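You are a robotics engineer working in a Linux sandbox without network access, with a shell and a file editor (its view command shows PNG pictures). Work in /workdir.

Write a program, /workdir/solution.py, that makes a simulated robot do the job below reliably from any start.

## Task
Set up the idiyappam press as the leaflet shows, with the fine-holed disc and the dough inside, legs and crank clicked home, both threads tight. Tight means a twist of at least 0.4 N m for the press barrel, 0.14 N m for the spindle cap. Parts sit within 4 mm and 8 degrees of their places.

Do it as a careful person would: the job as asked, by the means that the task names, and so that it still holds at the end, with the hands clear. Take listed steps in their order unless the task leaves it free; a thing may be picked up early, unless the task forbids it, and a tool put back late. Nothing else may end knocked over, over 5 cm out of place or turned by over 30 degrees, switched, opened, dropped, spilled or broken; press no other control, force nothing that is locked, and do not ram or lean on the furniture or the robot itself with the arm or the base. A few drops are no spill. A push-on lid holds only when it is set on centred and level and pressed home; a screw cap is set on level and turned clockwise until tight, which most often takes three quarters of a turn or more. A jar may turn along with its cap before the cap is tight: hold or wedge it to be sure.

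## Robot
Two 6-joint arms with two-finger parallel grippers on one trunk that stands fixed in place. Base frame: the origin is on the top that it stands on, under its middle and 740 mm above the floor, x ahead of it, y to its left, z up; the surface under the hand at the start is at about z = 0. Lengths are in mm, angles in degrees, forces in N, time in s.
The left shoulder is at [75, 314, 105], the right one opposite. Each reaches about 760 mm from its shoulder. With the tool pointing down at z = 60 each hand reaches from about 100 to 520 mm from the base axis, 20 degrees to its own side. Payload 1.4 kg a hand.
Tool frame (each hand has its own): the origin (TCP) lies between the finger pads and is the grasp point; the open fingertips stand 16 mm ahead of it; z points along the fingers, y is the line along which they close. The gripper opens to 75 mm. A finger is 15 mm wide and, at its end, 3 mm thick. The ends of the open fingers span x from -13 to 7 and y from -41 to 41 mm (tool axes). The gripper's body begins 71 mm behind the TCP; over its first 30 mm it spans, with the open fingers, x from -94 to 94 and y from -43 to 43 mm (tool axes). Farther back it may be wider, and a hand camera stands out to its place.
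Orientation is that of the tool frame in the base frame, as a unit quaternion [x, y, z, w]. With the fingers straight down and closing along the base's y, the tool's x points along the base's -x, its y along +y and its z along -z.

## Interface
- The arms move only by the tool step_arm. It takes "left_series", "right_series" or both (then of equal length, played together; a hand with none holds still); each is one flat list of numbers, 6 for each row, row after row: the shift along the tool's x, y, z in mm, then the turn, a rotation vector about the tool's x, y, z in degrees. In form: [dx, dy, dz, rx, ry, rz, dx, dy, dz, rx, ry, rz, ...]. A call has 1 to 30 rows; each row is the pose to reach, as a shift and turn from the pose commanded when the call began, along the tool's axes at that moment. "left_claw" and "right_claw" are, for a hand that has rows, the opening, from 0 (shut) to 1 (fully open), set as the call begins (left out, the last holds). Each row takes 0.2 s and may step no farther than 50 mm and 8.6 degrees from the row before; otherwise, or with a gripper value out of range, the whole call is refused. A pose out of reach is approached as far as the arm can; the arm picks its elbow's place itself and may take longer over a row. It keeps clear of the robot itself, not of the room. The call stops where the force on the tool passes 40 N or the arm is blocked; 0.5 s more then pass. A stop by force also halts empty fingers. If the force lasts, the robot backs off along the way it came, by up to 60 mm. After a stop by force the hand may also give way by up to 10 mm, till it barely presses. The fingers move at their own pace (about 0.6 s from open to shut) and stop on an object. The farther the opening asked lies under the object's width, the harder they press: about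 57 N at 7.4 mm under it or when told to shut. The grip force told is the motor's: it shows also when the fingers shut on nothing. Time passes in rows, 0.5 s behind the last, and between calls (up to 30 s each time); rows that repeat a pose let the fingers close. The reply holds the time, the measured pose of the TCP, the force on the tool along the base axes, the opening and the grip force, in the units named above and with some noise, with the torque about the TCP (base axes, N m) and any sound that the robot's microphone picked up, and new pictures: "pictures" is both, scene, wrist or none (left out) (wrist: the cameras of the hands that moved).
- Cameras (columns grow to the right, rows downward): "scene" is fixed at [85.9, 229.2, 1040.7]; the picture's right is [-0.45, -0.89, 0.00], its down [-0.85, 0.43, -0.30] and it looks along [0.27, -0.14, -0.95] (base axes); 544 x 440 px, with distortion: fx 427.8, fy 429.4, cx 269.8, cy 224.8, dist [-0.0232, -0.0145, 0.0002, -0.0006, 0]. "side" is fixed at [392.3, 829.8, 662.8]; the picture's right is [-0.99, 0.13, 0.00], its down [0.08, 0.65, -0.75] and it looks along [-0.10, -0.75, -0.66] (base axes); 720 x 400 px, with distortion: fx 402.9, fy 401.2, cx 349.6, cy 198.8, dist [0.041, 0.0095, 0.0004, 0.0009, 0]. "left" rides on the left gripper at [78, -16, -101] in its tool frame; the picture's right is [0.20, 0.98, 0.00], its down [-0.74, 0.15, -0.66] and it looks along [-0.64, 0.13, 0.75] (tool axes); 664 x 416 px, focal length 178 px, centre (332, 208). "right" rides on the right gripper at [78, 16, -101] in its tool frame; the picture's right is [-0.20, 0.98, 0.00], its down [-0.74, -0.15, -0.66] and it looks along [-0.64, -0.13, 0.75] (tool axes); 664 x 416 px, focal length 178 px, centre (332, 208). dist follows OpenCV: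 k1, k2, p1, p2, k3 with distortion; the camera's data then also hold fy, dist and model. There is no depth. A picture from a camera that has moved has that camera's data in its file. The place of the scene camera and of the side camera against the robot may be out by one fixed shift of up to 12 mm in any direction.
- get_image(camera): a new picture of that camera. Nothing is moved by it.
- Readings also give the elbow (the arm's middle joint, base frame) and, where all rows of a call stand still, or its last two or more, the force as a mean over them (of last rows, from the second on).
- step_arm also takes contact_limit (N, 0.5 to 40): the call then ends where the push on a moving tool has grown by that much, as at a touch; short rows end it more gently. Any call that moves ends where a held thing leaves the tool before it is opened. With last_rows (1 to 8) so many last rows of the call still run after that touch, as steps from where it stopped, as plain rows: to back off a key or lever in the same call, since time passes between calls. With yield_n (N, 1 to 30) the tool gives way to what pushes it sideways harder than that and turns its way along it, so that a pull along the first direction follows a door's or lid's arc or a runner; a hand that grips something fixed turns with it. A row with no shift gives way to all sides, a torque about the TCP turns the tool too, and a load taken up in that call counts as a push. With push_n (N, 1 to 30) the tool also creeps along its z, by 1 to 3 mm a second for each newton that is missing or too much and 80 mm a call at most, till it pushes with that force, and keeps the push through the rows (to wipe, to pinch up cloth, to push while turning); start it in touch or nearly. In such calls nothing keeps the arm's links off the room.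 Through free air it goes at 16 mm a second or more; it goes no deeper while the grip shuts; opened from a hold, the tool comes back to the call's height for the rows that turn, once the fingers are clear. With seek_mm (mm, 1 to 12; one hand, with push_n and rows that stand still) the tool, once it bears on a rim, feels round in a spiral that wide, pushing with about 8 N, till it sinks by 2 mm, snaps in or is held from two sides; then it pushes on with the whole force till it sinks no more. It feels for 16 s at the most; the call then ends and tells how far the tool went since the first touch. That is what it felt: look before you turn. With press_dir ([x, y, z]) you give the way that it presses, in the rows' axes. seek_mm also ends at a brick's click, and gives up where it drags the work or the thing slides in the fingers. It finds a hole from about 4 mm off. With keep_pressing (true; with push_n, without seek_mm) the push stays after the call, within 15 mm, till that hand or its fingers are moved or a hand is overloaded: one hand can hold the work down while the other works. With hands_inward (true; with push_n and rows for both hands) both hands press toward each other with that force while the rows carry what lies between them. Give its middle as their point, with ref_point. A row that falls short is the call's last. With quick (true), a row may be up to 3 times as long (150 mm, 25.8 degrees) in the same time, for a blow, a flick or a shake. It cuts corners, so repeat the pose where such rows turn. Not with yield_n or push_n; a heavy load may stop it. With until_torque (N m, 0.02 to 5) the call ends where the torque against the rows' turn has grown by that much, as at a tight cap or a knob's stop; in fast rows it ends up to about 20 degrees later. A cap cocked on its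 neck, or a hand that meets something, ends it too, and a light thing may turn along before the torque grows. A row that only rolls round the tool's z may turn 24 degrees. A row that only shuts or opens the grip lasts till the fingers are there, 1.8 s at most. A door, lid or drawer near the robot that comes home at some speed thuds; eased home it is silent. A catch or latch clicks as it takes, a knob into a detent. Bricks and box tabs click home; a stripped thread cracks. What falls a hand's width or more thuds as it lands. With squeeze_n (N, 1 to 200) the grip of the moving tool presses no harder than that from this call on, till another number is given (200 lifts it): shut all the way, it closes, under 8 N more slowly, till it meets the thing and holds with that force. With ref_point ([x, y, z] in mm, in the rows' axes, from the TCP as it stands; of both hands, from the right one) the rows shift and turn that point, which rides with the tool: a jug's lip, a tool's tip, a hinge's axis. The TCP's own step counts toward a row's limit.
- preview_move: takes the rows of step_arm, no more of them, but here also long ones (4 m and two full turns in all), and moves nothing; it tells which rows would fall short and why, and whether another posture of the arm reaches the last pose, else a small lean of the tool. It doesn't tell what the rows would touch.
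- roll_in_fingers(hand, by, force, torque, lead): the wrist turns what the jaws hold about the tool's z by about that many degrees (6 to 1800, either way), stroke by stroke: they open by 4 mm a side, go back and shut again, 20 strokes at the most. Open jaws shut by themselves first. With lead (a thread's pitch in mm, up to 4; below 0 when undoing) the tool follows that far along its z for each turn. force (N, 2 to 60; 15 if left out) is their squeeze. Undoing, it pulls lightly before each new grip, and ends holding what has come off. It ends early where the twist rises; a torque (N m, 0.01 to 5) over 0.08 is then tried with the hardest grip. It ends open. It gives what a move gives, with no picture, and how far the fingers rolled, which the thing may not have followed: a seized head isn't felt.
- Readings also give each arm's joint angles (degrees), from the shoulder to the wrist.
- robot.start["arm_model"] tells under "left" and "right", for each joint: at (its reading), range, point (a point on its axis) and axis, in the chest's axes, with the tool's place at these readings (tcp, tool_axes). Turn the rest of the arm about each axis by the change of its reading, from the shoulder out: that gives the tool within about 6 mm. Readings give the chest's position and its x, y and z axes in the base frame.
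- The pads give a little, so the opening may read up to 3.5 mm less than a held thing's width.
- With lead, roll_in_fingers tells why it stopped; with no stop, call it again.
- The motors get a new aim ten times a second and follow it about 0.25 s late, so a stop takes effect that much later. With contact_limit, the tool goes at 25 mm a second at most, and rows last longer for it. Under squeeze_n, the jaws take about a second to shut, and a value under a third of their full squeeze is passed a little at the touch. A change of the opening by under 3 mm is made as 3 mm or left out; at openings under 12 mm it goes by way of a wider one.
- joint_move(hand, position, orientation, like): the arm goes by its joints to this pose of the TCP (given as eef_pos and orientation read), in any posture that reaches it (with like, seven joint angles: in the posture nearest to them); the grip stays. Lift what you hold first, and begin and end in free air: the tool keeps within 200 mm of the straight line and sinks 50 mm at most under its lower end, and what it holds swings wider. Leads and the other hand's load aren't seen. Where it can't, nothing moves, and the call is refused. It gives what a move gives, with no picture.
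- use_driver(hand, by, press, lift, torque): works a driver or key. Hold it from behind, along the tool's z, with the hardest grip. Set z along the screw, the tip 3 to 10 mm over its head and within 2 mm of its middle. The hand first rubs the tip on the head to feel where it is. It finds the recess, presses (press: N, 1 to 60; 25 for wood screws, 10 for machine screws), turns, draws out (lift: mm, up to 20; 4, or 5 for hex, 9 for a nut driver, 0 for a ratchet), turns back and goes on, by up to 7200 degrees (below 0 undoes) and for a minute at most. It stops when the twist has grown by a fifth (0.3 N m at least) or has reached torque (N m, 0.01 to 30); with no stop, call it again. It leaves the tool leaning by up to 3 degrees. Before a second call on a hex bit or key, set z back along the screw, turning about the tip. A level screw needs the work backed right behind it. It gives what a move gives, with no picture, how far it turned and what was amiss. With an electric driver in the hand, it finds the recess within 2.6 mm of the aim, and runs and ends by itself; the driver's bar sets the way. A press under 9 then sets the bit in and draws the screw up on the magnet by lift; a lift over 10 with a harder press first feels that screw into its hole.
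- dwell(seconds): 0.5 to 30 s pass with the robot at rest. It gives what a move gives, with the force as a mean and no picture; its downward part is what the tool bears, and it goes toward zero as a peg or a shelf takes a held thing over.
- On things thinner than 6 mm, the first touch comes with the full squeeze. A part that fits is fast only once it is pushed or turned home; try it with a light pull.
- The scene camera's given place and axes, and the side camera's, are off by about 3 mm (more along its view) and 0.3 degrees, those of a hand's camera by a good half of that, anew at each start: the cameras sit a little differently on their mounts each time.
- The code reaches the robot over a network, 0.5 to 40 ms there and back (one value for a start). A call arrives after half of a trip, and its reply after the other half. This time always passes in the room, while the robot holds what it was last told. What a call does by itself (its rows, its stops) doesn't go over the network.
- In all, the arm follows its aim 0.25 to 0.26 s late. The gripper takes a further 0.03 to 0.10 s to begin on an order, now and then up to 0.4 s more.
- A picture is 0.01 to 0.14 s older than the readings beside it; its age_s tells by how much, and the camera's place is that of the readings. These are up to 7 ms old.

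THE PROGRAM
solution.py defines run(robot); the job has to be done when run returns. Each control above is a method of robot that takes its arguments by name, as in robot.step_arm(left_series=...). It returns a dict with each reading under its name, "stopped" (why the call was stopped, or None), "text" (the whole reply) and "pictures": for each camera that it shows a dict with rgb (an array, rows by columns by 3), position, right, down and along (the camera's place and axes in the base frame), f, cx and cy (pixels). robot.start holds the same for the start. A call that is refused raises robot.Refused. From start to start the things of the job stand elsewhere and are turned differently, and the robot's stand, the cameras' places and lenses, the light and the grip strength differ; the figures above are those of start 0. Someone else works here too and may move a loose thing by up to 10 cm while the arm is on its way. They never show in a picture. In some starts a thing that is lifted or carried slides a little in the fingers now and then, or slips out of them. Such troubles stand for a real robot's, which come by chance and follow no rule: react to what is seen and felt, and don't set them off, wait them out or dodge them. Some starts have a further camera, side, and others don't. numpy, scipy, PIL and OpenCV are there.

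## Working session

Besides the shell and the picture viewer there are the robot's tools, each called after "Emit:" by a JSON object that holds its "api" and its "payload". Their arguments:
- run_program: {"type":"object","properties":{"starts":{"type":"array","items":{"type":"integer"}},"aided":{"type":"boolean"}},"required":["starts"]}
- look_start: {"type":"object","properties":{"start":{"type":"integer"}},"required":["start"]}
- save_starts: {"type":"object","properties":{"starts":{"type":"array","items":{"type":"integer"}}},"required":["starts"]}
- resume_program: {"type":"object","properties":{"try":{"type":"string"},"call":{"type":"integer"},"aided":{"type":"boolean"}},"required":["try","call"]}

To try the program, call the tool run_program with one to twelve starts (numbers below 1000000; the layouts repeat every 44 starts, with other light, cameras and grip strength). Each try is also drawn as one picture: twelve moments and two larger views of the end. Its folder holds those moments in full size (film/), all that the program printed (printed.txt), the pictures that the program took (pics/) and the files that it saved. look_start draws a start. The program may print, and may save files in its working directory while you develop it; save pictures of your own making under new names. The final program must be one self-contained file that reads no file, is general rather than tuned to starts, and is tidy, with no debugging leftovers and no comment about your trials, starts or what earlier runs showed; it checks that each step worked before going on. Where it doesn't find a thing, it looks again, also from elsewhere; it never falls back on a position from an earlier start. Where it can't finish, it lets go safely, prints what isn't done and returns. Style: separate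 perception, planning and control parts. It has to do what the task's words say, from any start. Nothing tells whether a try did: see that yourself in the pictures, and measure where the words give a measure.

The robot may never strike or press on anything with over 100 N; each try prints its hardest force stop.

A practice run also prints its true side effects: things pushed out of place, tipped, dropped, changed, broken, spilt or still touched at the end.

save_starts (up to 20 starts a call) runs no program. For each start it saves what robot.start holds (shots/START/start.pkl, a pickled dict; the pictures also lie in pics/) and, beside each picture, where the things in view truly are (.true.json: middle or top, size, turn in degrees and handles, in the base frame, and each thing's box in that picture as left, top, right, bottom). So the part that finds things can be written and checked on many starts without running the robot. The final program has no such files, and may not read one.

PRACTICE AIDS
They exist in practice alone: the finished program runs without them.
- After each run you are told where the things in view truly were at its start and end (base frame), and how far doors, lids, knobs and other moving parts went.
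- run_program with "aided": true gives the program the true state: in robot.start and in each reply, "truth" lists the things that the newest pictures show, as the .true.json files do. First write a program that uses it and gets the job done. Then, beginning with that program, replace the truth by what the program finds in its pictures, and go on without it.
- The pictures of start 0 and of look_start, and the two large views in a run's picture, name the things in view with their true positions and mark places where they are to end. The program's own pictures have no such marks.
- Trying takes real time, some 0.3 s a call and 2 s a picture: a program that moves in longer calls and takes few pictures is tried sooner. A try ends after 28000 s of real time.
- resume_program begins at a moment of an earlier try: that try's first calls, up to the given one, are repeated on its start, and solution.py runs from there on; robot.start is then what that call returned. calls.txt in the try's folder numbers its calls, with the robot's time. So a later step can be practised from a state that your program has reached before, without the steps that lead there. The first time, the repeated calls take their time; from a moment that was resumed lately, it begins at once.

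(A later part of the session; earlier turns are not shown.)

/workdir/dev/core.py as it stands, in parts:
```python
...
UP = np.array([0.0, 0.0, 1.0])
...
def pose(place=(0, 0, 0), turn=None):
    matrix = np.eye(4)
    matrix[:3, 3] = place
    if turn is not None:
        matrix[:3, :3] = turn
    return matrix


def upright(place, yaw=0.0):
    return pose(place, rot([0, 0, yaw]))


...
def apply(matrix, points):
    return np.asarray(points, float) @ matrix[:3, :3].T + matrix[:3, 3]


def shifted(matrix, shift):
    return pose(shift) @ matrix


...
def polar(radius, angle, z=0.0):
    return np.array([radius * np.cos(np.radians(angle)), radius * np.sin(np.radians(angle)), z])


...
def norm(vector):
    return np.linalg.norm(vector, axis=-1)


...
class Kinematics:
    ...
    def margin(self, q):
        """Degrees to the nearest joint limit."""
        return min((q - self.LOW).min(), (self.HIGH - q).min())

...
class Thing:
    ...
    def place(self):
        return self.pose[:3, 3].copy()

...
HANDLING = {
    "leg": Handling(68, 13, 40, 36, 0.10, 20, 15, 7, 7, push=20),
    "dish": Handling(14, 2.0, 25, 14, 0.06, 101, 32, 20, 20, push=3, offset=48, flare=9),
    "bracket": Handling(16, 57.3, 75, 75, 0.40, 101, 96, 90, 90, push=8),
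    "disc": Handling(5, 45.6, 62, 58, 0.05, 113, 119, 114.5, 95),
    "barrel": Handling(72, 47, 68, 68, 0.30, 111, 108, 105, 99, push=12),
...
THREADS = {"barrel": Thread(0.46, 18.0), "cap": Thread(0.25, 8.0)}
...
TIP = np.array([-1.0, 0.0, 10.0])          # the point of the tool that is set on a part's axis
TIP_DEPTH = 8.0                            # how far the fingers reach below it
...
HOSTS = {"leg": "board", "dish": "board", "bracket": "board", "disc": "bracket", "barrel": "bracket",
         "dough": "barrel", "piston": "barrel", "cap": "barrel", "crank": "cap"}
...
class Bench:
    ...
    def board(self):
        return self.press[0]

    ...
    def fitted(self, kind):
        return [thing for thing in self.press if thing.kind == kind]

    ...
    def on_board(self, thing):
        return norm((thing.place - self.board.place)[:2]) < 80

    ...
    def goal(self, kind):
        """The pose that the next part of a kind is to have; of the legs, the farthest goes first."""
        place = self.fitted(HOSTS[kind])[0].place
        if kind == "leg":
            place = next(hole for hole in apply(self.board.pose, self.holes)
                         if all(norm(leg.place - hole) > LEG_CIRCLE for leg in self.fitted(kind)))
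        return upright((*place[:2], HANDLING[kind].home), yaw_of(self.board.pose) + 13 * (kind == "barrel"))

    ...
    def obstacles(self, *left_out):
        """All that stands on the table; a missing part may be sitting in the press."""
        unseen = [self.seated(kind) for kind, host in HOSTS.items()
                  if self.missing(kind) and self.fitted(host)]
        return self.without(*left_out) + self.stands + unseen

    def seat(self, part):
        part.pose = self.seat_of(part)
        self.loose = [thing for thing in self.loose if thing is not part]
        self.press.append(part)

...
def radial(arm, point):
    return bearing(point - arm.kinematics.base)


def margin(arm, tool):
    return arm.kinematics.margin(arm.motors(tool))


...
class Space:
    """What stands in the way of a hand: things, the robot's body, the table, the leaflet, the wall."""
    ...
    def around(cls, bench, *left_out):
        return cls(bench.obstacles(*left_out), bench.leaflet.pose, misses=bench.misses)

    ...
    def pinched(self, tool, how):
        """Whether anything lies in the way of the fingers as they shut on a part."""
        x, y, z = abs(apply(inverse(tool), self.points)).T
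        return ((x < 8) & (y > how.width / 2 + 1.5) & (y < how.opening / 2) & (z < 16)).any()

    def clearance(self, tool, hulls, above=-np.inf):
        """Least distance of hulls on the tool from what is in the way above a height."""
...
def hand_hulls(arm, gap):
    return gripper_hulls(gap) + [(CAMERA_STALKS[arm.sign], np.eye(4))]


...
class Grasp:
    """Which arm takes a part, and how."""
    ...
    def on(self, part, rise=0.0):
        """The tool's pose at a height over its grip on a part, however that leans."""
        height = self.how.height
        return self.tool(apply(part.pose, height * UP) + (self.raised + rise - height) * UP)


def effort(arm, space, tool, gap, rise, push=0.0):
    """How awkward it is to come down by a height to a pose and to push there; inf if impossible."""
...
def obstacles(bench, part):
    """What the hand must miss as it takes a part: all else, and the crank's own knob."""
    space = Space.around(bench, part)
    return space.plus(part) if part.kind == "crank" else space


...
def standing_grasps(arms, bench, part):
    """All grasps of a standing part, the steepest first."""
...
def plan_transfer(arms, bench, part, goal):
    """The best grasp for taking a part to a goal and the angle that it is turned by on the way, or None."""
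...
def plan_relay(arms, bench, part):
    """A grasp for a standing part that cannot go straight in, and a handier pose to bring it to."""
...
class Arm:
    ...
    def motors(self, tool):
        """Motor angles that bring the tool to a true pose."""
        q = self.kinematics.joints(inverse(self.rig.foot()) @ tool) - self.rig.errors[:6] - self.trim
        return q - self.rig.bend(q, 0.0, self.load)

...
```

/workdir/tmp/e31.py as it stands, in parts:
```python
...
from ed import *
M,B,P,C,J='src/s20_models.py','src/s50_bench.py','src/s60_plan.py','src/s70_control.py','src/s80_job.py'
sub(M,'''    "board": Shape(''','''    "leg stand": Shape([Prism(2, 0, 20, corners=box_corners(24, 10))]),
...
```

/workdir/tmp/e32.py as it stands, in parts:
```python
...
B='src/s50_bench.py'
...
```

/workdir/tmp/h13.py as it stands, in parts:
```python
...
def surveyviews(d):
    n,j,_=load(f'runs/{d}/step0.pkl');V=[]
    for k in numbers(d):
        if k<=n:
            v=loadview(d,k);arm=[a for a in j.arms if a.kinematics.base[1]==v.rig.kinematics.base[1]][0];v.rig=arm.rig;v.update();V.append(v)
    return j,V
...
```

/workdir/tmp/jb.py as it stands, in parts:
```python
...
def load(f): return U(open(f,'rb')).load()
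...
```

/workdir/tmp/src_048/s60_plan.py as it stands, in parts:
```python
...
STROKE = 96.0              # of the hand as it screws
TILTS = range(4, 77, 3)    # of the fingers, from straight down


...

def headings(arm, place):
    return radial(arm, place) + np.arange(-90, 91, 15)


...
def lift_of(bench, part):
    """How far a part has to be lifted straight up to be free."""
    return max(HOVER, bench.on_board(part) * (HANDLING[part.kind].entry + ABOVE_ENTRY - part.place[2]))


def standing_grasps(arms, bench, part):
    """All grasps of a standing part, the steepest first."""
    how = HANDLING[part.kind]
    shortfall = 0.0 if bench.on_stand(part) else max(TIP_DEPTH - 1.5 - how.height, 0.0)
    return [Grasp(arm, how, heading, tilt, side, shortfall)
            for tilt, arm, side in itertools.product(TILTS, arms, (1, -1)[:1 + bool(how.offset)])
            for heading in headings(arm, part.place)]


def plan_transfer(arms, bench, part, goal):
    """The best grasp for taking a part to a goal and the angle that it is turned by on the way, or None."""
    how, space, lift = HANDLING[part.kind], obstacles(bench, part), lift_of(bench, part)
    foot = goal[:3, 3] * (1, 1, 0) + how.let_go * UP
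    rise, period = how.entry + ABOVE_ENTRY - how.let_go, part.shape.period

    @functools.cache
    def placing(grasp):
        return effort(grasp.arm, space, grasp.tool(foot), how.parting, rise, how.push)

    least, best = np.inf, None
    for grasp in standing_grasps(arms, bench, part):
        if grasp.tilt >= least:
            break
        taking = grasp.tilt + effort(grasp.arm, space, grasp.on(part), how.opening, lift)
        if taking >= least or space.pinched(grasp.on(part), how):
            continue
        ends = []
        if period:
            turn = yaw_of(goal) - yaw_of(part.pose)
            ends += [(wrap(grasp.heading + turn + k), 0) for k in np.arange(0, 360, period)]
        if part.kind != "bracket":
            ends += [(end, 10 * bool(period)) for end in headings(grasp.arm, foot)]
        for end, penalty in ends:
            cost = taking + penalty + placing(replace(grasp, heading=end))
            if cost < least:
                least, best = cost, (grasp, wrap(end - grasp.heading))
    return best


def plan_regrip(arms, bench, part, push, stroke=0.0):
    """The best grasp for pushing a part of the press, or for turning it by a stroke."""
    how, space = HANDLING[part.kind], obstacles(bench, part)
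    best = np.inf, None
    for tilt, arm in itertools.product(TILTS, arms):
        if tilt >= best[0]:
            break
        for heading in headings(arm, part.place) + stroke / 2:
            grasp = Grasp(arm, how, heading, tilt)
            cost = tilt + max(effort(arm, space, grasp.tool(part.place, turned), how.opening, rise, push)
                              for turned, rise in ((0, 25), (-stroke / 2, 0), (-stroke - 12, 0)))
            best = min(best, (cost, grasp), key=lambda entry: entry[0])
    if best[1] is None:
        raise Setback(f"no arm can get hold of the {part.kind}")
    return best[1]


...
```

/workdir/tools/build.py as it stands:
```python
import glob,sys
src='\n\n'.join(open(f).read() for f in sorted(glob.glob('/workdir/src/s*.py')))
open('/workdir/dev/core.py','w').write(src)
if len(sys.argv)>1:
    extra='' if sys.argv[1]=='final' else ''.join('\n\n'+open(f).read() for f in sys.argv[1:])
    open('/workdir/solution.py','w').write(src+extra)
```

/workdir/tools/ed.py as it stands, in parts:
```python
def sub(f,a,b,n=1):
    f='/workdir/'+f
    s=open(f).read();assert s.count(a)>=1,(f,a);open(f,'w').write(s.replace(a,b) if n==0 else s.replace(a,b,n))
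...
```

Emit:
{"api": "run_program", "payload": {"starts": [467,511,555,599], "aided": true}}

```text
start 467: the program ran to its end; ended at 322 s after 198 calls; force stops 0; side effects: none; picture: runs/050_start467/film.png
truly, at the start (base frame, mm): round press board middle [437.0, 289.0, 10.0], turned -139.0 degrees; noodle dish middle [675.0, 608.0, 14.0], turned -152.0 degrees; three-cornered bracket middle [543.0, 531.0, 15.0], turned -152.0 degrees; fine-holed disc middle [195.0, 182.0, 16.0], turned -137.0 degrees; rice dough roll middle [320.0, 176.0, 31.0], turned -137.0 degrees; brass piston middle [260.0, 126.0, 16.0], turned -137.0 degrees; press leg middle [757.0, 495.0, 54.0], turned -152.0 degrees; press leg middle [709.0, 469.0, 54.0], turned -152.0 degrees; press leg middle [660.0, 444.0, 54.0], turned -152.0 degrees; press barrel middle [360.0, 97.0, 44.0], turned -137.0 degrees; spindle cap middle [277.0, 20.0, 39.0], turned -137.0 degrees; press crank middle [181.0, 54.0, 23.0], turned -137.0 degrees; star-holed disc middle [253.0, 236.0, 16.0], turned -137.0 degrees; dark tray middle [241.0, 102.0, 7.0], turned -137.0 degrees; slotted disc middle [136.0, 128.0, 16.0], turned -137.0 degrees
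truly, at the end (base frame, mm): round press board middle [438.0, 290.0, 10.0], turned -140.0 degrees; noodle dish middle [435.0, 289.0, 30.0], turned 143.0 degrees; three-cornered bracket middle [448.0, 278.0, 101.0], turned -140.0 degrees; fine-holed disc middle [195.0, 182.0, 16.0], turned -137.0 degrees; rice dough roll middle [320.0, 176.0, 31.0], turned -137.0 degrees; brass piston middle [260.0, 126.0, 16.0], turned -137.0 degrees; press leg middle [377.0, 279.0, 54.0], turned -131.0 degrees; press leg middle [459.0, 348.0, 54.0], turned -116.0 degrees; press leg middle [478.0, 242.0, 54.0], turned 170.0 degrees; press barrel middle [360.0, 97.0, 44.0], turned -137.0 degrees; spindle cap middle [277.0, 20.0, 39.0], turned -137.0 degrees; press crank middle [181.0, 54.0, 23.0], turned -137.0 degrees; star-holed disc middle [253.0, 236.0, 16.0], turned -137.0 degrees; press leaflet middle [651.0, 128.0, 133.0], turned -134.0 degrees; dark tray middle [241.0, 102.0, 7.0], turned -137.0 degrees; dark tray middle [618.0, 532.0, 10.0], turned -152.0 degrees

start 511: the program ran to its end; ended at 426 s after 266 calls; force stops 0; side effects: none; picture: runs/050_start511/film.png
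truly, at the start (base frame, mm): round press board middle [437.0, 289.0, 10.0], turned -139.0 degrees; noodle dish middle [675.0, 608.0, 14.0], turned -152.0 degrees; three-cornered bracket middle [543.0, 531.0, 15.0], turned -152.0 degrees; fine-holed disc middle [195.0, 182.0, 16.0], turned -137.0 degrees; rice dough roll middle [320.0, 176.0, 31.0], turned -137.0 degrees; brass piston middle [260.0, 126.0, 16.0], turned -137.0 degrees; press leg middle [757.0, 495.0, 54.0], turned -152.0 degrees; press leg middle [709.0, 469.0, 54.0], turned -152.0 degrees; press leg middle [660.0, 444.0, 54.0], turned -152.0 degrees; press barrel middle [360.0, 97.0, 44.0], turned -137.0 degrees; spindle cap middle [277.0, 20.0, 39.0], turned -137.0 degrees; press crank middle [181.0, 54.0, 23.0], turned -137.0 degrees; dark tray middle [241.0, 102.0, 7.0], turned -137.0 degrees; star-holed disc middle [253.0, 236.0, 16.0], turned -137.0 degrees; slotted disc middle [136.0, 128.0, 16.0], turned -137.0 degrees
truly, at the end (base frame, mm): round press board middle [437.0, 290.0, 10.0], turned -139.0 degrees; noodle dish middle [437.0, 289.0, 30.0], turned 142.0 degrees; three-cornered bracket middle [447.0, 278.0, 101.0], turned -140.0 degrees; fine-holed disc middle [195.0, 182.0, 16.0], turned -137.0 degrees; rice dough roll middle [320.0, 176.0, 31.0], turned -137.0 degrees; brass piston middle [260.0, 126.0, 16.0], turned -137.0 degrees; press leg middle [376.0, 278.0, 54.0], turned -127.0 degrees; press leg middle [458.0, 348.0, 54.0], turned -115.0 degrees; press leg middle [477.0, 243.0, 54.0], turned -159.0 degrees; press barrel middle [360.0, 97.0, 44.0], turned -137.0 degrees; spindle cap middle [277.0, 20.0, 39.0], turned -137.0 degrees; press crank middle [181.0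, 54.0, 23.0], turned -137.0 degrees; star-holed disc middle [253.0, 236.0, 16.0], turned -137.0 degrees; press leaflet middle [651.0, 128.0, 133.0], turned -134.0 degrees; dark tray middle [241.0, 102.0, 7.0], turned -137.0 degrees; dark tray middle [619.0, 533.0, 10.0], turned -152.0 degrees
Setback (set in the dish): the dish sits off its place

start 555: the program ran to its end; ended at 410 s after 244 calls; force stops 0; side effects: none; picture: runs/050_start555/film.png
truly, at the start (base frame, mm): round press board middle [437.0, 289.0, 10.0], turned -139.0 degrees; noodle dish middle [675.0, 608.0, 14.0], turned -152.0 degrees; three-cornered bracket middle [543.0, 531.0, 15.0], turned -152.0 degrees; fine-holed disc middle [195.0, 182.0, 16.0], turned -137.0 degrees; rice dough roll middle [320.0, 176.0, 31.0], turned -137.0 degrees; brass piston middle [260.0, 126.0, 16.0], turned -137.0 degrees; press leg middle [757.0, 495.0, 54.0], turned -152.0 degrees; press leg middle [709.0, 469.0, 54.0], turned -152.0 degrees; press leg middle [660.0, 444.0, 54.0], turned -152.0 degrees; press barrel middle [360.0, 97.0, 44.0], turned -137.0 degrees; spindle cap middle [277.0, 20.0, 39.0], turned -137.0 degrees; press crank middle [181.0, 54.0, 23.0], turned -137.0 degrees; dark tray middle [241.0, 102.0, 7.0], turned -137.0 degrees; star-holed disc middle [253.0, 236.0, 16.0], turned -137.0 degrees; slotted disc middle [136.0, 128.0, 16.0], turned -137.0 degrees
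truly, at the end (base frame, mm): round press board middle [438.0, 289.0, 10.0], turned -139.0 degrees; noodle dish middle [437.0, 291.0, 30.0], turned 144.0 degrees; three-cornered bracket middle [448.0, 277.0, 101.0], turned -138.0 degrees; fine-holed disc middle [195.0, 182.0, 16.0], turned -137.0 degrees; rice dough roll middle [320.0, 176.0, 31.0], turned -137.0 degrees; brass piston middle [260.0, 126.0, 16.0], turned -137.0 degrees; press leg middle [377.0, 277.0, 54.0], turned 138.0 degrees; press leg middle [458.0, 348.0, 54.0], turned -117.0 degrees; press leg middle [479.0, 243.0, 54.0], turned -162.0 degrees; press barrel middle [360.0, 97.0, 44.0], turned -137.0 degrees; spindle cap middle [277.0, 20.0, 39.0], turned -137.0 degrees; press crank middle [181.0, 54.0, 23.0], turned -137.0 degrees; star-holed disc middle [253.0, 236.0, 16.0], turned -137.0 degrees; press leaflet middle [651.0, 128.0, 133.0], turned -134.0 degrees; dark tray middle [241.0, 102.0, 7.0], turned -137.0 degrees; dark tray middle [618.0, 532.0, 10.0], turned -152.0 degrees
Setback (set in leg 3): stopped in row 5 (left hand): the held thing left the tool; the commanded pose is now the measured one
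SLID? 198 dish [-5.4  2.7 -9. ] 7

start 599: the program ran to its end; ended at 353 s after 218 calls; force stops 0; side effects: none; picture: runs/050_start599/film.png
truly, at the start (base frame, mm): round press board middle [437.0, 289.0, 10.0], turned -139.0 degrees; noodle dish middle [675.0, 608.0, 14.0], turned -152.0 degrees; three-cornered bracket middle [543.0, 531.0, 15.0], turned -152.0 degrees; fine-holed disc middle [195.0, 182.0, 16.0], turned -137.0 degrees; rice dough roll middle [320.0, 176.0, 31.0], turned -137.0 degrees; brass piston middle [260.0, 126.0, 16.0], turned -137.0 degrees; press leg middle [757.0, 495.0, 54.0], turned -152.0 degrees; press leg middle [709.0, 469.0, 54.0], turned -152.0 degrees; press leg middle [660.0, 444.0, 54.0], turned -152.0 degrees; press barrel middle [360.0, 97.0, 44.0], turned -137.0 degrees; spindle cap middle [277.0, 20.0, 39.0], turned -137.0 degrees; press crank middle [181.0, 54.0, 23.0], turned -137.0 degrees; dark tray middle [241.0, 102.0, 7.0], turned -137.0 degrees; star-holed disc middle [253.0, 236.0, 16.0], turned -137.0 degrees; slotted disc middle [136.0, 128.0, 16.0], turned -137.0 degrees
truly, at the end (base frame, mm): round press board middle [437.0, 289.0, 10.0], turned -140.0 degrees; noodle dish middle [436.0, 291.0, 30.0], turned 146.0 degrees; three-cornered bracket middle [447.0, 277.0, 101.0], turned -140.0 degrees; fine-holed disc middle [195.0, 182.0, 16.0], turned -137.0 degrees; rice dough roll middle [320.0, 176.0, 31.0], turned -137.0 degrees; brass piston middle [260.0, 126.0, 16.0], turned -137.0 degrees; press leg middle [376.0, 278.0, 54.0], turned -128.0 degrees; press leg middle [458.0, 347.0, 54.0], turned -115.0 degrees; press leg middle [477.0, 242.0, 54.0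], turned 171.0 degrees; press barrel middle [360.0, 97.0, 44.0], turned -137.0 degrees; spindle cap middle [277.0, 20.0, 39.0], turned -137.0 degrees; press crank middle [181.0, 54.0, 23.0], turned -137.0 degrees; star-holed disc middle [253.0, 236.0, 16.0], turned -137.0 degrees; press leaflet middle [651.0, 128.0, 133.0], turned -134.0 degrees; dark tray middle [241.0, 102.0, 7.0], turned -137.0 degrees; dark tray middle [619.0, 533.0, 10.0], turned -152.0 degrees
```

```bash
cd /workdir && export OMP_NUM_THREADS=1 && python tools/build.py && cat > tmp/n4.py <<'E'
import sys;sys.path.insert(0,'tmp')
from jb import *
for d in ('050_start467','050_start511','050_start555','050_start599'):
    n,j,_=load(f'runs/{d}/step3.pkl');B=j.bench;p=[t for t in B.loose if t.kind=='dish'][0];a=j.arms[0]
    print(d,p.place,a.rig.errors[:6].round(1),[x.name for x in j.arms])
    space=obstacles(B,p);ok=[]
    for g in standing_grasps(j.arms,B,p):
        tool=g.on(p);low,high=a.motors(tool),a.motors(shifted(tool,45*UP))
        spare=min(a.kinematics.margin(q) for q in (low,high))
        if spare<0: continue
        hulls=hand_hulls(a,g.how.opening);palm=min(apply(tool,h.corners)[:,2].min() for h,_ in hulls[2:])
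        room=min(space.clearance(shifted(tool,h*UP),hulls,apply(tool,TIP)[2]-TIP_DEPTH+1) for h in np.linspace(0,45,3))
        ok.append((g.tilt,round(g.heading-radial(a,p.place)),g.side,round(spare,1),round(palm),round(room,1),space.pinched(tool,g.how),effort(a,space,tool,g.how.opening,45)))
    good=[o for o in ok if o[-1]<np.inf and not o[-2]]
    print(len(ok),len(good));[print('  ',*[round(float(x),1) for x in o]) for o in good[:10]]
    g=plan_transfer(j.arms,B,p,B.goal('dish'));print('plan',g[0].tilt,round(g[0].heading-radial(a,p.place)),g[0].side,g[1])
E
python tmp/n4.py
```

```text
050_start467 [675.38 603.18   4.  ] [ 0.1  0.6  0.7  0.9 -0.3 -0.5] ['left']
101 1
   49.0 30.0 1.0 11.9 17.0 3.6 0.0 20.2
plan 49 30 1 -58.67338567659979
050_start511 [665.8  611.24   4.  ] [ 0.2  0.6  0.7  0.9 -0.3 -0.7] ['left']
100 1
   49.0 30.0 1.0 12.0 17.0 5.5 0.0 16.2
plan 49 30 1 -58.433910380538066
050_start555 [671.18 608.09   4.  ] [-0.1  0.7  0.5  1.1 -0.3 -0.5] ['left']
101 1
   49.0 30.0 1.0 12.7 17.0 5.4 0.0 16.3
plan 49 30 1 -58.08841679837833
050_start599 [672.43 602.64   4.  ] [-0.2  0.7  0.5  1.1 -0.3 -0.6] ['left']
100 1
   49.0 30.0 1.0 11.7 17.0 4.4 0.0 18.5
plan 49 30 1 -58.75220086979736
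```

```bash
cd /workdir && export OMP_NUM_THREADS=1 && cat > tmp/n5.py <<'E'
import sys;sys.path.insert(0,'tmp')
from jb import *
d='050_start467'
n,j,_=load(f'runs/{d}/step3.pkl');B=j.bench;p=[t for t in B.loose if t.kind=='dish'][0];a=j.arms[0]
space=obstacles(B,p);how=HANDLING['dish']
for side in (1,-1):
  print('side',side)
  for tilt in range(40,62,2):
    row=[]
    for sw in range(-60,61,10):
        g=Grasp(a,how,radial(a,p.place)+sw,tilt,side,0.0)
        tool=g.on(p);low,high=a.motors(tool),a.motors(shifted(tool,45*UP))
        spare=min(a.kinematics.margin(q) for q in (low,high))
        hulls=hand_hulls(a,g.how.opening);palm=min(apply(tool,h.corners)[:,2].min() for h,_ in hulls[2:])
        rooms=[min(space.clearance(shifted(tool,h*UP),[hh],apply(tool,TIP)[2]-TIP_DEPTH+1) for h in np.linspace(0,45,3)) for hh in hulls]
        row.append('   .     ' if spare<2.5 else f'{palm:3.0f}/{min(rooms):3.0f}#{np.argmin(rooms)}')
    print(tilt,' '.join(row))
E
python tmp/n5.py; grep -n "STEP 3" -A22 runs/050_start467/out.txt | cut -c1-170
```

```text
side 1
40    .         .         .         .         .         .         .         .         .         .         .         .         .     
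42    .         .         .         .         .         .         .         .         .         .         .         .         .     
44    .         .         .         .         .         .         .         .         .         .         .         .         .     
46    .         .         .         .         .         .         .         .         .         .         .         .         .     
48    .         .         .         .         .         .         .         .       20/ -3#4  20/  4#4  20/ 24#4    .         .     
50    .         .         .         .         .         .         .         .       14/ -7#4  14/  3#4  14/ 23#4    .         .     
52    .         .         .         .         .         .         .        9/ -4#4   9/-12#4   9/  2#4   9/ 22#4   9/ 13#4    .     
54    .         .         .         .         .         .        3/-15#4   3/ -5#4   3/-15#4   3/  1#4   3/ 21#4   3/ 12#2    .     
56    .         .         .         .         .         .       -2/-16#4  -2/ -6#4  -2/-14#4  -2/ -1#4  -2/ 20#4  -2/ 11#2    .     
58    .         .         .         .         .         .       -7/-16#4  -7/ -7#4  -7/-14#4  -7/ -2#4  -7/ 17#2  -7/  9#2    .     
60    .         .         .         .         .      -13/  3#4 -13/-16#4 -13/ -8#4 -13/-14#4 -13/ -2#4 -13/ 14#2 -13/  7#2    .     
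side -1
40    .         .         .         .         .         .         .         .         .         .         .         .         .     
42    .         .         .         .         .         .         .         .         .         .         .         .         .     
44    .         .         .         .         .         .         .         .         .         .         .         .         .     
46    .         .         .         .         .         .         .         .         .         .         .         .         .     
48    .         .         .       15/ -2#4  15/ -8#4    .         .         .         .         .         .         .         .     
50    .         .        9/-10#4   9/ -3#4   9/ -8#4   9/ -1#4    .         .         .         .         .         .         .     
52    .         .        4/-11#4   4/ -3#4   4/ -9#4   4/ -2#4    .         .         .         .         .         .         .     
54    .       -2/  8#4  -2/-11#4  -2/ -4#4  -2/-11#4  -2/ -3#4  -2/ 24#4    .         .         .         .         .         .     
56    .       -7/  8#4  -7/-12#4  -7/ -3#4  -7/-10#4  -7/ -3#4  -7/ 23#4    .         .         .         .         .         .     
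58    .      -13/  8#4 -13/-12#4 -13/ -4#4 -13/-10#4 -13/ -4#4 -13/ 22#4 -13/ 17#2    .         .         .         .         .     
60    .      -18/  8#4 -18/-11#4 -18/ -5#4 -18/-10#4 -18/ -5#4 -18/ 22#4 -18/ 17#2    .         .         .         .         .     
137: 134  === STEP 3 dish clock 239.2 cpu 60.94
138- 135  travel left [635.5 629.9  63. ] 56 49 gap 25.0
139- 137  sight_part 0.55 dish@[675.7 603.2   3.8] err[ 0.7 -3.8 -0.2] yaw0.0 tilt 0.0/0 trim [-0.2  2.2 -1.2 -3.9  1.1  1.4]
140- 138  approach z 51.15 miss [1.  0.5 0.6] [0.3 0.1 0.1] F [14.8  8.   0.2] gap 25.0
141- 139  approach z 39.49 miss [ 0.1  0.1 -0.4] [0.1 0.3 0.1] F [8.7 3.8 0.1] gap 25.0
142- 140  approach z 27.82 miss [0.2 0.4 4. ] [ 0.3 -0.   0. ] F [4.5 2.2 0.6] gap 25.0
143- 142  sight_part 0.42 dish@[675.9 601.3   3.8] err[ 0.9 -5.7 -0.2] yaw0.0 tilt 0.0/0 trim [-0.5  3.3 -3.8 -1.1  4.7  4.3]
144- 143  approach z 22.83 miss [0.8 0.7 0.5] [ 0.2  0.  -0.5] F [ 6.6  3.5 -0.1] gap 25.0
145- 144  approach z 17.83 miss [0.7 0.4 1.9] [ 0.2 -0.  -0.5] F [13.3  7.8 -0.7] gap 25.0
146- 145  approach z 17.83 miss [ 1.3 -1.1 -3.3] [-0.   0.2 -0.7] F [-6.8 -2.4  0.6] gap 25.0
147- 146  fingers 0 -> 3.0
148- 148  travel left [438.5 329.  127.2] -3 49 gap 3.0
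149- 149  sight_held 0.74 [-1.5 -0.3 -1. ] [ 0.1  0.3 -0.7]
150- 149  sight_press 0.67 board@[437.9 285.   -0. ] err[-0.1 -5.  -0. ] yaw0.0 tilt 0.0/0 | leg@[376.9 274.2   7. ] err[-0.1 -4.8  0. ] yaw-0.0 tilt 0.0/0 trim [-0.3  2.
151- 149  TRUE-taken [-4.4 -1.1 -2.1] tilt 1 1.01 TRUE-grip [-3.  -0.7 -1. ] 1.03
152- 150  approach z 111.0 miss [ 0.1  1.9 -2. ] [-0.   0.1 -0. ] F [-0.7  0.   1. ] gap 3.0
153- 151  approach z 106.0 miss [-1.3 -0.5 -1.2] [-0.2  0.3 -0.3] F [0.4 1.1 1.6] gap 3.0
154- 152  sight_held 0.76 [-1.5 -0.3 -1. ] [ 0.2  0.2 -0.7]
155- 152  sight_press 0.67 board@[438.  285.1  -0. ] err[ 0.  -4.9 -0. ] yaw0.0 tilt 0.0/0 | leg@[377.  274.3   7. ] err[-0.  -4.7  0. ] yaw-0.0 tilt 0.0/0 trim [ 0.7  2.
156- 152  TRUE-taken [-4.3 -0.9 -1.7] tilt 0 0.26 TRUE-grip [-2.8 -0.5 -0.7] 0.25
157- 153  approach z 100.27 miss [-0.6 -0.  -0.4] [-0.   0.  -0.2] F [0.1 1.  1.2] gap 3.0
158- 154  approach z 94.53 miss [-0.1  0.  -1.2] [-0.   0.1 -0.2] F [-0.4  0.9  0.8] gap 3.0
159- 155  approach z 88.8 miss [-1.1 -2.  -0.6] [-0.   0.  -0.4] F [0.1 0.9 1.3] gap 3.0
```

View /workdir/runs/049_start467/film.png

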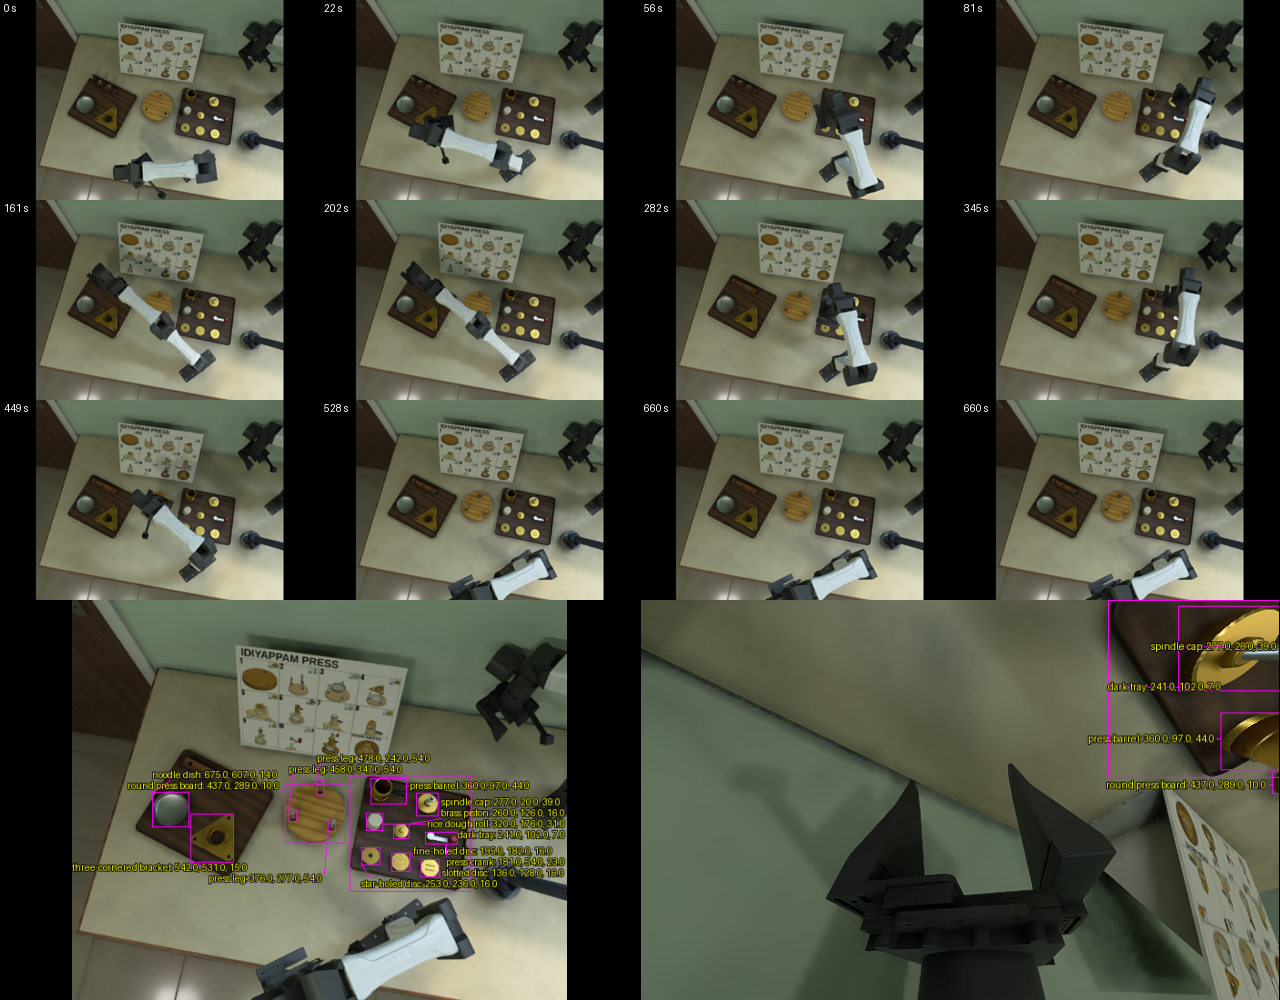

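```bash
cd /workdir && export OMP_NUM_THREADS=1 && python - <<'E'
import sys;sys.path.insert(0,'tools')
from ed import *
sub('src/s60_plan.py','''TILTS = range(4, 77, 3)    # of the fingers, from straight down
''','''FAR_TILT = 40.0            # from which on few grasps are possible, so that they are sought more finely
TILTS = [*np.arange(4, FAR_TILT, 3), *np.arange(FAR_TILT, 77, 1.5)]    # of the fingers, from straight down
''')
sub('src/s60_plan.py','''def headings(arm, place):
    return radial(arm, place) + np.arange(-90, 91, 15)
''','''def headings(arm, place, step=15):
    return radial(arm, place) + np.arange(-90, 91, step)
''')
sub('src/s60_plan.py','''            for heading in headings(arm, part.place)]
''','''            for heading in headings(arm, part.place, 15 if tilt < FAR_TILT else 5)]
''')
E
python tools/build.py && cat > tmp/n6.py <<'E'
import sys;sys.path.insert(0,'tmp')
from jb import *
for d in sys.argv[1:]:
    n,j,_=load(f'runs/{d}/step0.pkl');B=j.bench;print(d)
    for k in ['leg']*3+list(HOSTS)[1:]:
        p=min([t for t in B.loose if t.kind==k],key=lambda t:t.place[0]);space=obstacles(B,p);how=HANDLING[k];lift=lift_of(B,p)
        t0=time.process_time();r=plan_transfer(j.arms,B,p,B.goal(k));t1=time.process_time()-t0
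        if not r: print(' ',k,'NONE')
        else:
            g,turn=r;foot=B.goal(k)[:3,3]*(1,1,0)+how.let_go*UP
            good=sum(effort(x.arm,space,x.on(p),how.opening,lift)<np.inf and not space.pinched(x.on(p),how) for x in standing_grasps(j.arms,B,p) if abs(x.tilt-g.tilt)<4)
            g2=replace(g,heading=g.heading+turn)
            print(' ',k,'tilt',g.tilt,'swing',round(g.heading-radial(g.arm,p.place)),'take %.1f'%effort(g.arm,space,g.on(p),how.opening,lift),'place %.1f'%effort(g.arm,space,g2.tool(foot),how.parting,how.entry+15-how.let_go,how.push),'near grasps',good,'cpu %.1f'%t1)
        p.pose=B.goal(k);B.seat(p)
        if k in THREADS:
            g=plan_regrip(j.arms,B,p,THREADS[k].push,STROKE);p.pose=upright((*p.place[:2],HANDLING[k].home))
E
python tmp/n6.py 050_start467 050_start511
```

```text
050_start467
  leg tilt 43.0 swing 0 take 0.1 place 2.2 near grasps 28 cpu 0.3
  leg tilt 53.5 swing 0 take 1.3 place 3.5 near grasps 21 cpu 0.6
  leg tilt 67.0 swing 0 take 2.1 place 3.8 near grasps 21 cpu 0.9
  dish NONE
  bracket tilt 22.0 swing -15 take 1.3 place 2.1 near grasps 12 cpu 0.1
  disc tilt 4.0 swing 15 take 1.0 place 0.9 near grasps 25 cpu 0.1
  barrel tilt 16.0 swing 15 take 1.1 place 0.7 near grasps 39 cpu 0.2
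  dough tilt 22.0 swing 0 take 0.1 place 3.0 near grasps 39 cpu 0.3
  piston tilt 19.0 swing 0 take 0.0 place 15.9 near grasps 39 cpu 0.5
  cap tilt 16.0 swing 0 take 0.0 place 2.3 near grasps 39 cpu 0.2
  crank tilt 31.0 swing 0 take 2.9 place 2.7 near grasps 36 cpu 1.0
050_start511
  leg tilt 43.0 swing 0 take 0.1 place 2.2 near grasps 28 cpu 0.3
  leg tilt 53.5 swing 0 take 1.2 place 3.6 near grasps 21 cpu 0.6
  leg tilt 67.0 swing 0 take 2.0 place 4.0 near grasps 21 cpu 0.9
  dish tilt 50.5 swing 35 take 2.5 place 19.5 near grasps 9 cpu 1.6
  bracket tilt 22.0 swing -15 take 1.2 place 2.1 near grasps 12 cpu 0.1
  disc tilt 4.0 swing 30 take 1.9 place 0.7 near grasps 21 cpu 0.1
  barrel tilt 16.0 swing 15 take 1.1 place 0.6 near grasps 39 cpu 0.2
  dough tilt 22.0 swing 0 take 0.1 place 2.6 near grasps 39 cpu 0.3
  piston tilt 19.0 swing 0 take 0.1 place 15.5 near grasps 39 cpu 0.5
  cap tilt 16.0 swing 0 take 0.1 place 2.0 near grasps 39 cpu 0.2
  crank tilt 31.0 swing 75 take 9.7 place 4.3 near grasps 36 cpu 0.9
```

```bash
cd /workdir && export OMP_NUM_THREADS=1 && cat > tmp/n7.py <<'E'
import sys;sys.path.insert(0,'tmp')
from jb import *
d='050_start467'
n,j,_=load(f'runs/{d}/step0.pkl');B=j.bench;a=j.arms[0]
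for k in ['leg']*3:
    p=min([t for t in B.loose if t.kind==k],key=lambda t:t.place[0]);p.pose=B.goal(k);B.seat(p)
p=[t for t in B.loose if t.kind=='dish'][0]
space=obstacles(B,p);how=HANDLING['dish'];foot=B.goal('dish')[:3,3];rise=how.entry+15-how.let_go
print(B.board.place,[t.place for t in B.fitted('leg')],radial(a,foot))
for side in (1,-1):
  print('side',side)
  for sw in range(-90,91,5):
    row=[]
    for tilt in (46,47.5,49,50.5):
        g=Grasp(a,how,radial(a,foot)+sw,tilt,side,0.0)
        tool=g.tool(foot);low,high=a.motors(tool),a.motors(shifted(tool,rise*UP))
        spare=min(a.kinematics.margin(q) for q in (low,high))
        hulls=hand_hulls(a,g.how.parting)
        rooms=[min(space.clearance(shifted(tool,h*UP),[hh],apply(tool,TIP)[2]-TIP_DEPTH+1) for h in np.linspace(0,rise,3)) for hh in hulls]
        row.append((spare,min(rooms),np.argmin(rooms)))
    if max(r[1] for r in row)>-3 and row[0][0]>0: print(sw,' '.join('%3.0f/%4.1f#%d'%r for r in row))
E
python tmp/n7.py
```

```text
[436.55 284.23  -0.  ] [array([476.92, 237.17,   7.  ]), array([457.11, 342.72,   7.  ]), array([375.61, 272.79,   7.  ])] -2.3986849605807903
side 1
-5  43/-4.3#0  41/-3.8#0  39/-3.2#0  38/-2.6#0
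0  40/ 0.0#0  39/ 1.0#0  37/ 1.7#0  35/ 1.8#0
5  38/ 4.6#0  37/ 5.1#2  35/ 5.1#2  33/ 5.1#2
10  36/ 1.6#2  35/ 0.9#2  33/ 0.7#2  31/ 0.7#2
side -1
-90   0/-3.4#1  -1/-2.7#1  -3/-2.4#1  -5/-2.1#1
```

```bash
cd /workdir && export OMP_NUM_THREADS=1 && python - <<'E'
import sys;sys.path.insert(0,'tools')
from ed import *
sub('src/s60_plan.py','''def headings(arm, place, step=15):
    return radial(arm, place) + np.arange(-90, 91, step)
''','''def headings(arm, place, tilt):
    return radial(arm, place) + np.arange(-90, 91, 15 if tilt < FAR_TILT else 5)
''')
sub('src/s60_plan.py','headings(arm, part.place, 15 if tilt < FAR_TILT else 5)]','headings(arm, part.place, tilt)]')
sub('src/s60_plan.py','headings(grasp.arm, foot)]','headings(grasp.arm, foot, grasp.tilt)]')
sub('src/s60_plan.py','headings(arm, part.place) + stroke / 2','headings(arm, part.place, tilt) + stroke / 2')
E
python tools/build.py && python tmp/n6.py 050_start467 050_start511 050_start555 050_start599 | grep -E "dish|NONE|start" ; python tmp/n6.py runs_dummy 2>/dev/null; python tmp/n6.py $(cd runs; ls -d 040_* 041_* 047_* | grep -v 27) | awk '/start/{d=$1} /NONE/{print d,$0} /take/{ if ($7>9||$9>9||$12<6) print d,$0}'
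```

```text
050_start467
  dish tilt 49.0 swing 35 take 3.9 place 13.3 near grasps 9 cpu 1.5
050_start511
  dish tilt 49.0 swing 35 take 4.0 place 16.0 near grasps 9 cpu 1.6
050_start555
  dish tilt 49.0 swing 35 take 4.0 place 16.4 near grasps 9 cpu 1.6
050_start599
  dish tilt 49.0 swing 35 take 3.9 place 12.7 near grasps 9 cpu 1.5Traceback (most recent call last):
  File "/workdir/tmp/n6.py", line 6, in <module>
    p=min([t for t in B.loose if t.kind==k],key=lambda t:t.place[0]);space=obstacles(B,p);how=HANDLING[k];lift=lift_of(B,p)
                                                                           ~~~~~~~~~^^^^^
  File "/workdir/dev/core.py", line 1592, in obstacles
    space = Space.around(bench, part)
  File "/workdir/dev/core.py", line 1405, in around
    return cls(bench.obstacles(*left_out), bench.leaflet.pose, misses=bench.misses)
                                           ^^^^^^^^^^^^^
AttributeError: 'Bench' object has no attribute 'leaflet'
```

```bash
cd /workdir && export OMP_NUM_THREADS=1 && cat tools/plans.py; python tmp/n6.py $(cd runs; ls -d 043_start35* 046_* 047_*) | awk '/start/{d=$1} /NONE/{print d,$0} /take/{ if ($7>9||$9>9||$12<6) print d,$0}'
```

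```text
"""planning regression: every step of some recorded benches"""
import sys;sys.path.insert(0,'/workdir/tmp')
from jb import *
for d in sys.argv[1:]:
    n,j,_=load(f'{d}/step0.pkl');B=j.bench;out=[];t0=time.time()
    if not hasattr(B,'leaflet') or not isinstance(B.leaflet,Thing): B.leaflet=Thing('leaflet',upright((B.board.place[0]+165,B.board.place[1],0)))
    arms=getattr(j,'arms',None) or j.body.arms
    for k in ['leg']*3+list(HOSTS)[1:]:
        p=min([t for t in B.loose if t.kind==k],key=lambda t:t.place[0])
        r=plan_transfer(arms,B,p,B.goal(k));out.append(f'{k[:3]} {r[0].arm.name[0]}{r[0].tilt}' if r else k+' NONE')
        p.pose=B.goal(k);B.seat(p)
        if k in THREADS:
            try: g=plan_regrip(arms,B,p,THREADS[k].push,STROKE);out.append(f'({g.arm.name[0]}{g.tilt})')
            except Setback: out.append('(NONE)')
            p.pose=upright((*p.place[:2],HANDLING[k].home))
    print(d[5:],*out,round(time.time()-t0))
043_start353   piston tilt 16.0 swing 0 take 0.1 place 15.1 near grasps 72 cpu 0.7
043_start357   dish tilt 4.0 swing -15 take 0.6 place 9.6 near grasps 52 cpu 0.4
043_start357   piston tilt 16.0 swing 0 take 0.0 place 15.8 near grasps 39 cpu 0.5
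043_start357   crank tilt 31.0 swing 90 take 11.0 place 3.5 near grasps 37 cpu 1.2
046_start159   dish tilt 49.0 swing 35 take 4.0 place 13.2 near grasps 9 cpu 1.6
046_start159   piston tilt 19.0 swing 0 take 0.1 place 15.6 near grasps 39 cpu 0.5
046_start159   crank tilt 31.0 swing 75 take 9.6 place 4.3 near grasps 37 cpu 1.0
046_start22   dish tilt 4.0 swing 15 take 0.3 place 11.1 near grasps 52 cpu 0.5
046_start22   piston tilt 25.0 swing 0 take 0.0 place 16.4 near grasps 50 cpu 1.1
046_start34   dish tilt 4.0 swing -15 take 0.0 place 10.6 near grasps 52 cpu 0.5
046_start34   piston tilt 28.0 swing 0 take 0.1 place 14.9 near grasps 49 cpu 1.3
046_start66   dish tilt 4.0 swing 15 take 0.1 place 11.2 near grasps 52 cpu 0.5
046_start66   piston tilt 25.0 swing 0 take 0.0 place 16.3 near grasps 51 cpu 1.1
046_start78   dish tilt 4.0 swing -15 take 0.1 place 11.5 near grasps 52 cpu 0.5
046_start78   piston tilt 28.0 swing 0 take 0.0 place 14.6 near grasps 49 cpu 1.3
047_start122   dish tilt 4.0 swing 15 take 0.2 place 12.8 near grasps 52 cpu 0.6
047_start122   piston tilt 28.0 swing 0 take 0.1 place 14.6 near grasps 50 cpu 1.3
047_start22   dish tilt 4.0 swing 15 take 0.4 place 11.3 near grasps 52 cpu 0.5
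047_start22   piston tilt 25.0 swing 0 take 0.0 place 16.4 near grasps 50 cpu 1.0
047_start29   piston tilt 28.0 swing 0 take 0.2 place 16.2 near grasps 50 cpu 1.7
047_start311   dish tilt 4.0 swing 15 take 0.1 place 10.3 near grasps 52 cpu 0.5
047_start311   piston tilt 22.0 swing 0 take 0.1 place 14.1 near grasps 39 cpu 0.6
047_start34   dish tilt 4.0 swing -15 take 0.0 place 9.8 near grasps 52 cpu 0.4
047_start34   piston tilt 28.0 swing 0 take 0.1 place 15.1 near grasps 50 cpu 1.7
047_start78   dish tilt 4.0 swing -15 take 0.1 place 11.4 near grasps 52 cpu 0.4
047_start78   piston tilt 28.0 swing 0 take 0.0 place 14.6 near grasps 49 cpu 1.2
```

```bash
cd /workdir && export OMP_NUM_THREADS=1 && cat > tmp/n8.py <<'E'
import sys;sys.path.insert(0,'tmp')
from jb import *
rng=np.random.default_rng(1)
for d in sys.argv[2:]:
    n,j,_=load(f'runs/{d}/step0.pkl');B=j.bench;out=[]
    for k in ['leg']*3+list(HOSTS)[1:]:
        p=min([t for t in B.loose if t.kind==k],key=lambda t:t.place[0]);P=p.pose.copy();bad=[];tot=0
        if k not in('leg','disc'):
          for i in range(int(sys.argv[1])):
            for _ in range(200):
                p.pose=shifted(P,polar(rng.uniform(30,100),rng.uniform(0,360)))@upright((0,0,0),rng.uniform(-20,20))
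                if Space.around(B,p).clearance(p.pose,Thing(k,np.eye(4)).hulls(),5)>8 and not B.on_board(p): break
            else: continue
            tot+=1
            if not plan_transfer(j.arms,B,p,B.goal(k)):
                try: plan_relay(j.arms,B,p);bad.append('r')
                except Setback: bad.append('X%d'%min(norm((p.place-a.kinematics.base)[:2]) for a in j.arms))
          out.append(f"{k[:3]} {tot}:{','.join(bad)}")
        p.pose=B.goal(k);B.seat(p)
        if k in THREADS: p.pose=upright((*p.place[:2],HANDLING[k].home))
    print(d,*out,flush=True)
E
timeout 570 python tmp/n8.py 6 050_start467 047_start34 047_start311 047_start29 043_start357
```

```text
050_start467 dis 6: bra 6: bar 6: dou 6: pis 6: cap 6: cra 6:
047_start34 dis 6: bra 6: bar 6: dou 6: pis 6: cap 6: cra 6:
047_start311 dis 6: bra 6: bar 6: dou 6: pis 6: cap 6: cra 6:
047_start29 dis 6: bra 6: bar 6: dou 6: pis 6: cap 6: cra 6:
043_start357 dis 6: bra 6: bar 6: dou 6: pis 6: cap 6: cra 6:
```

```bash
cd /workdir && cp -r src tmp/src_051 && python tools/build.py dev/wrap.py
```

```text
(no output)
```

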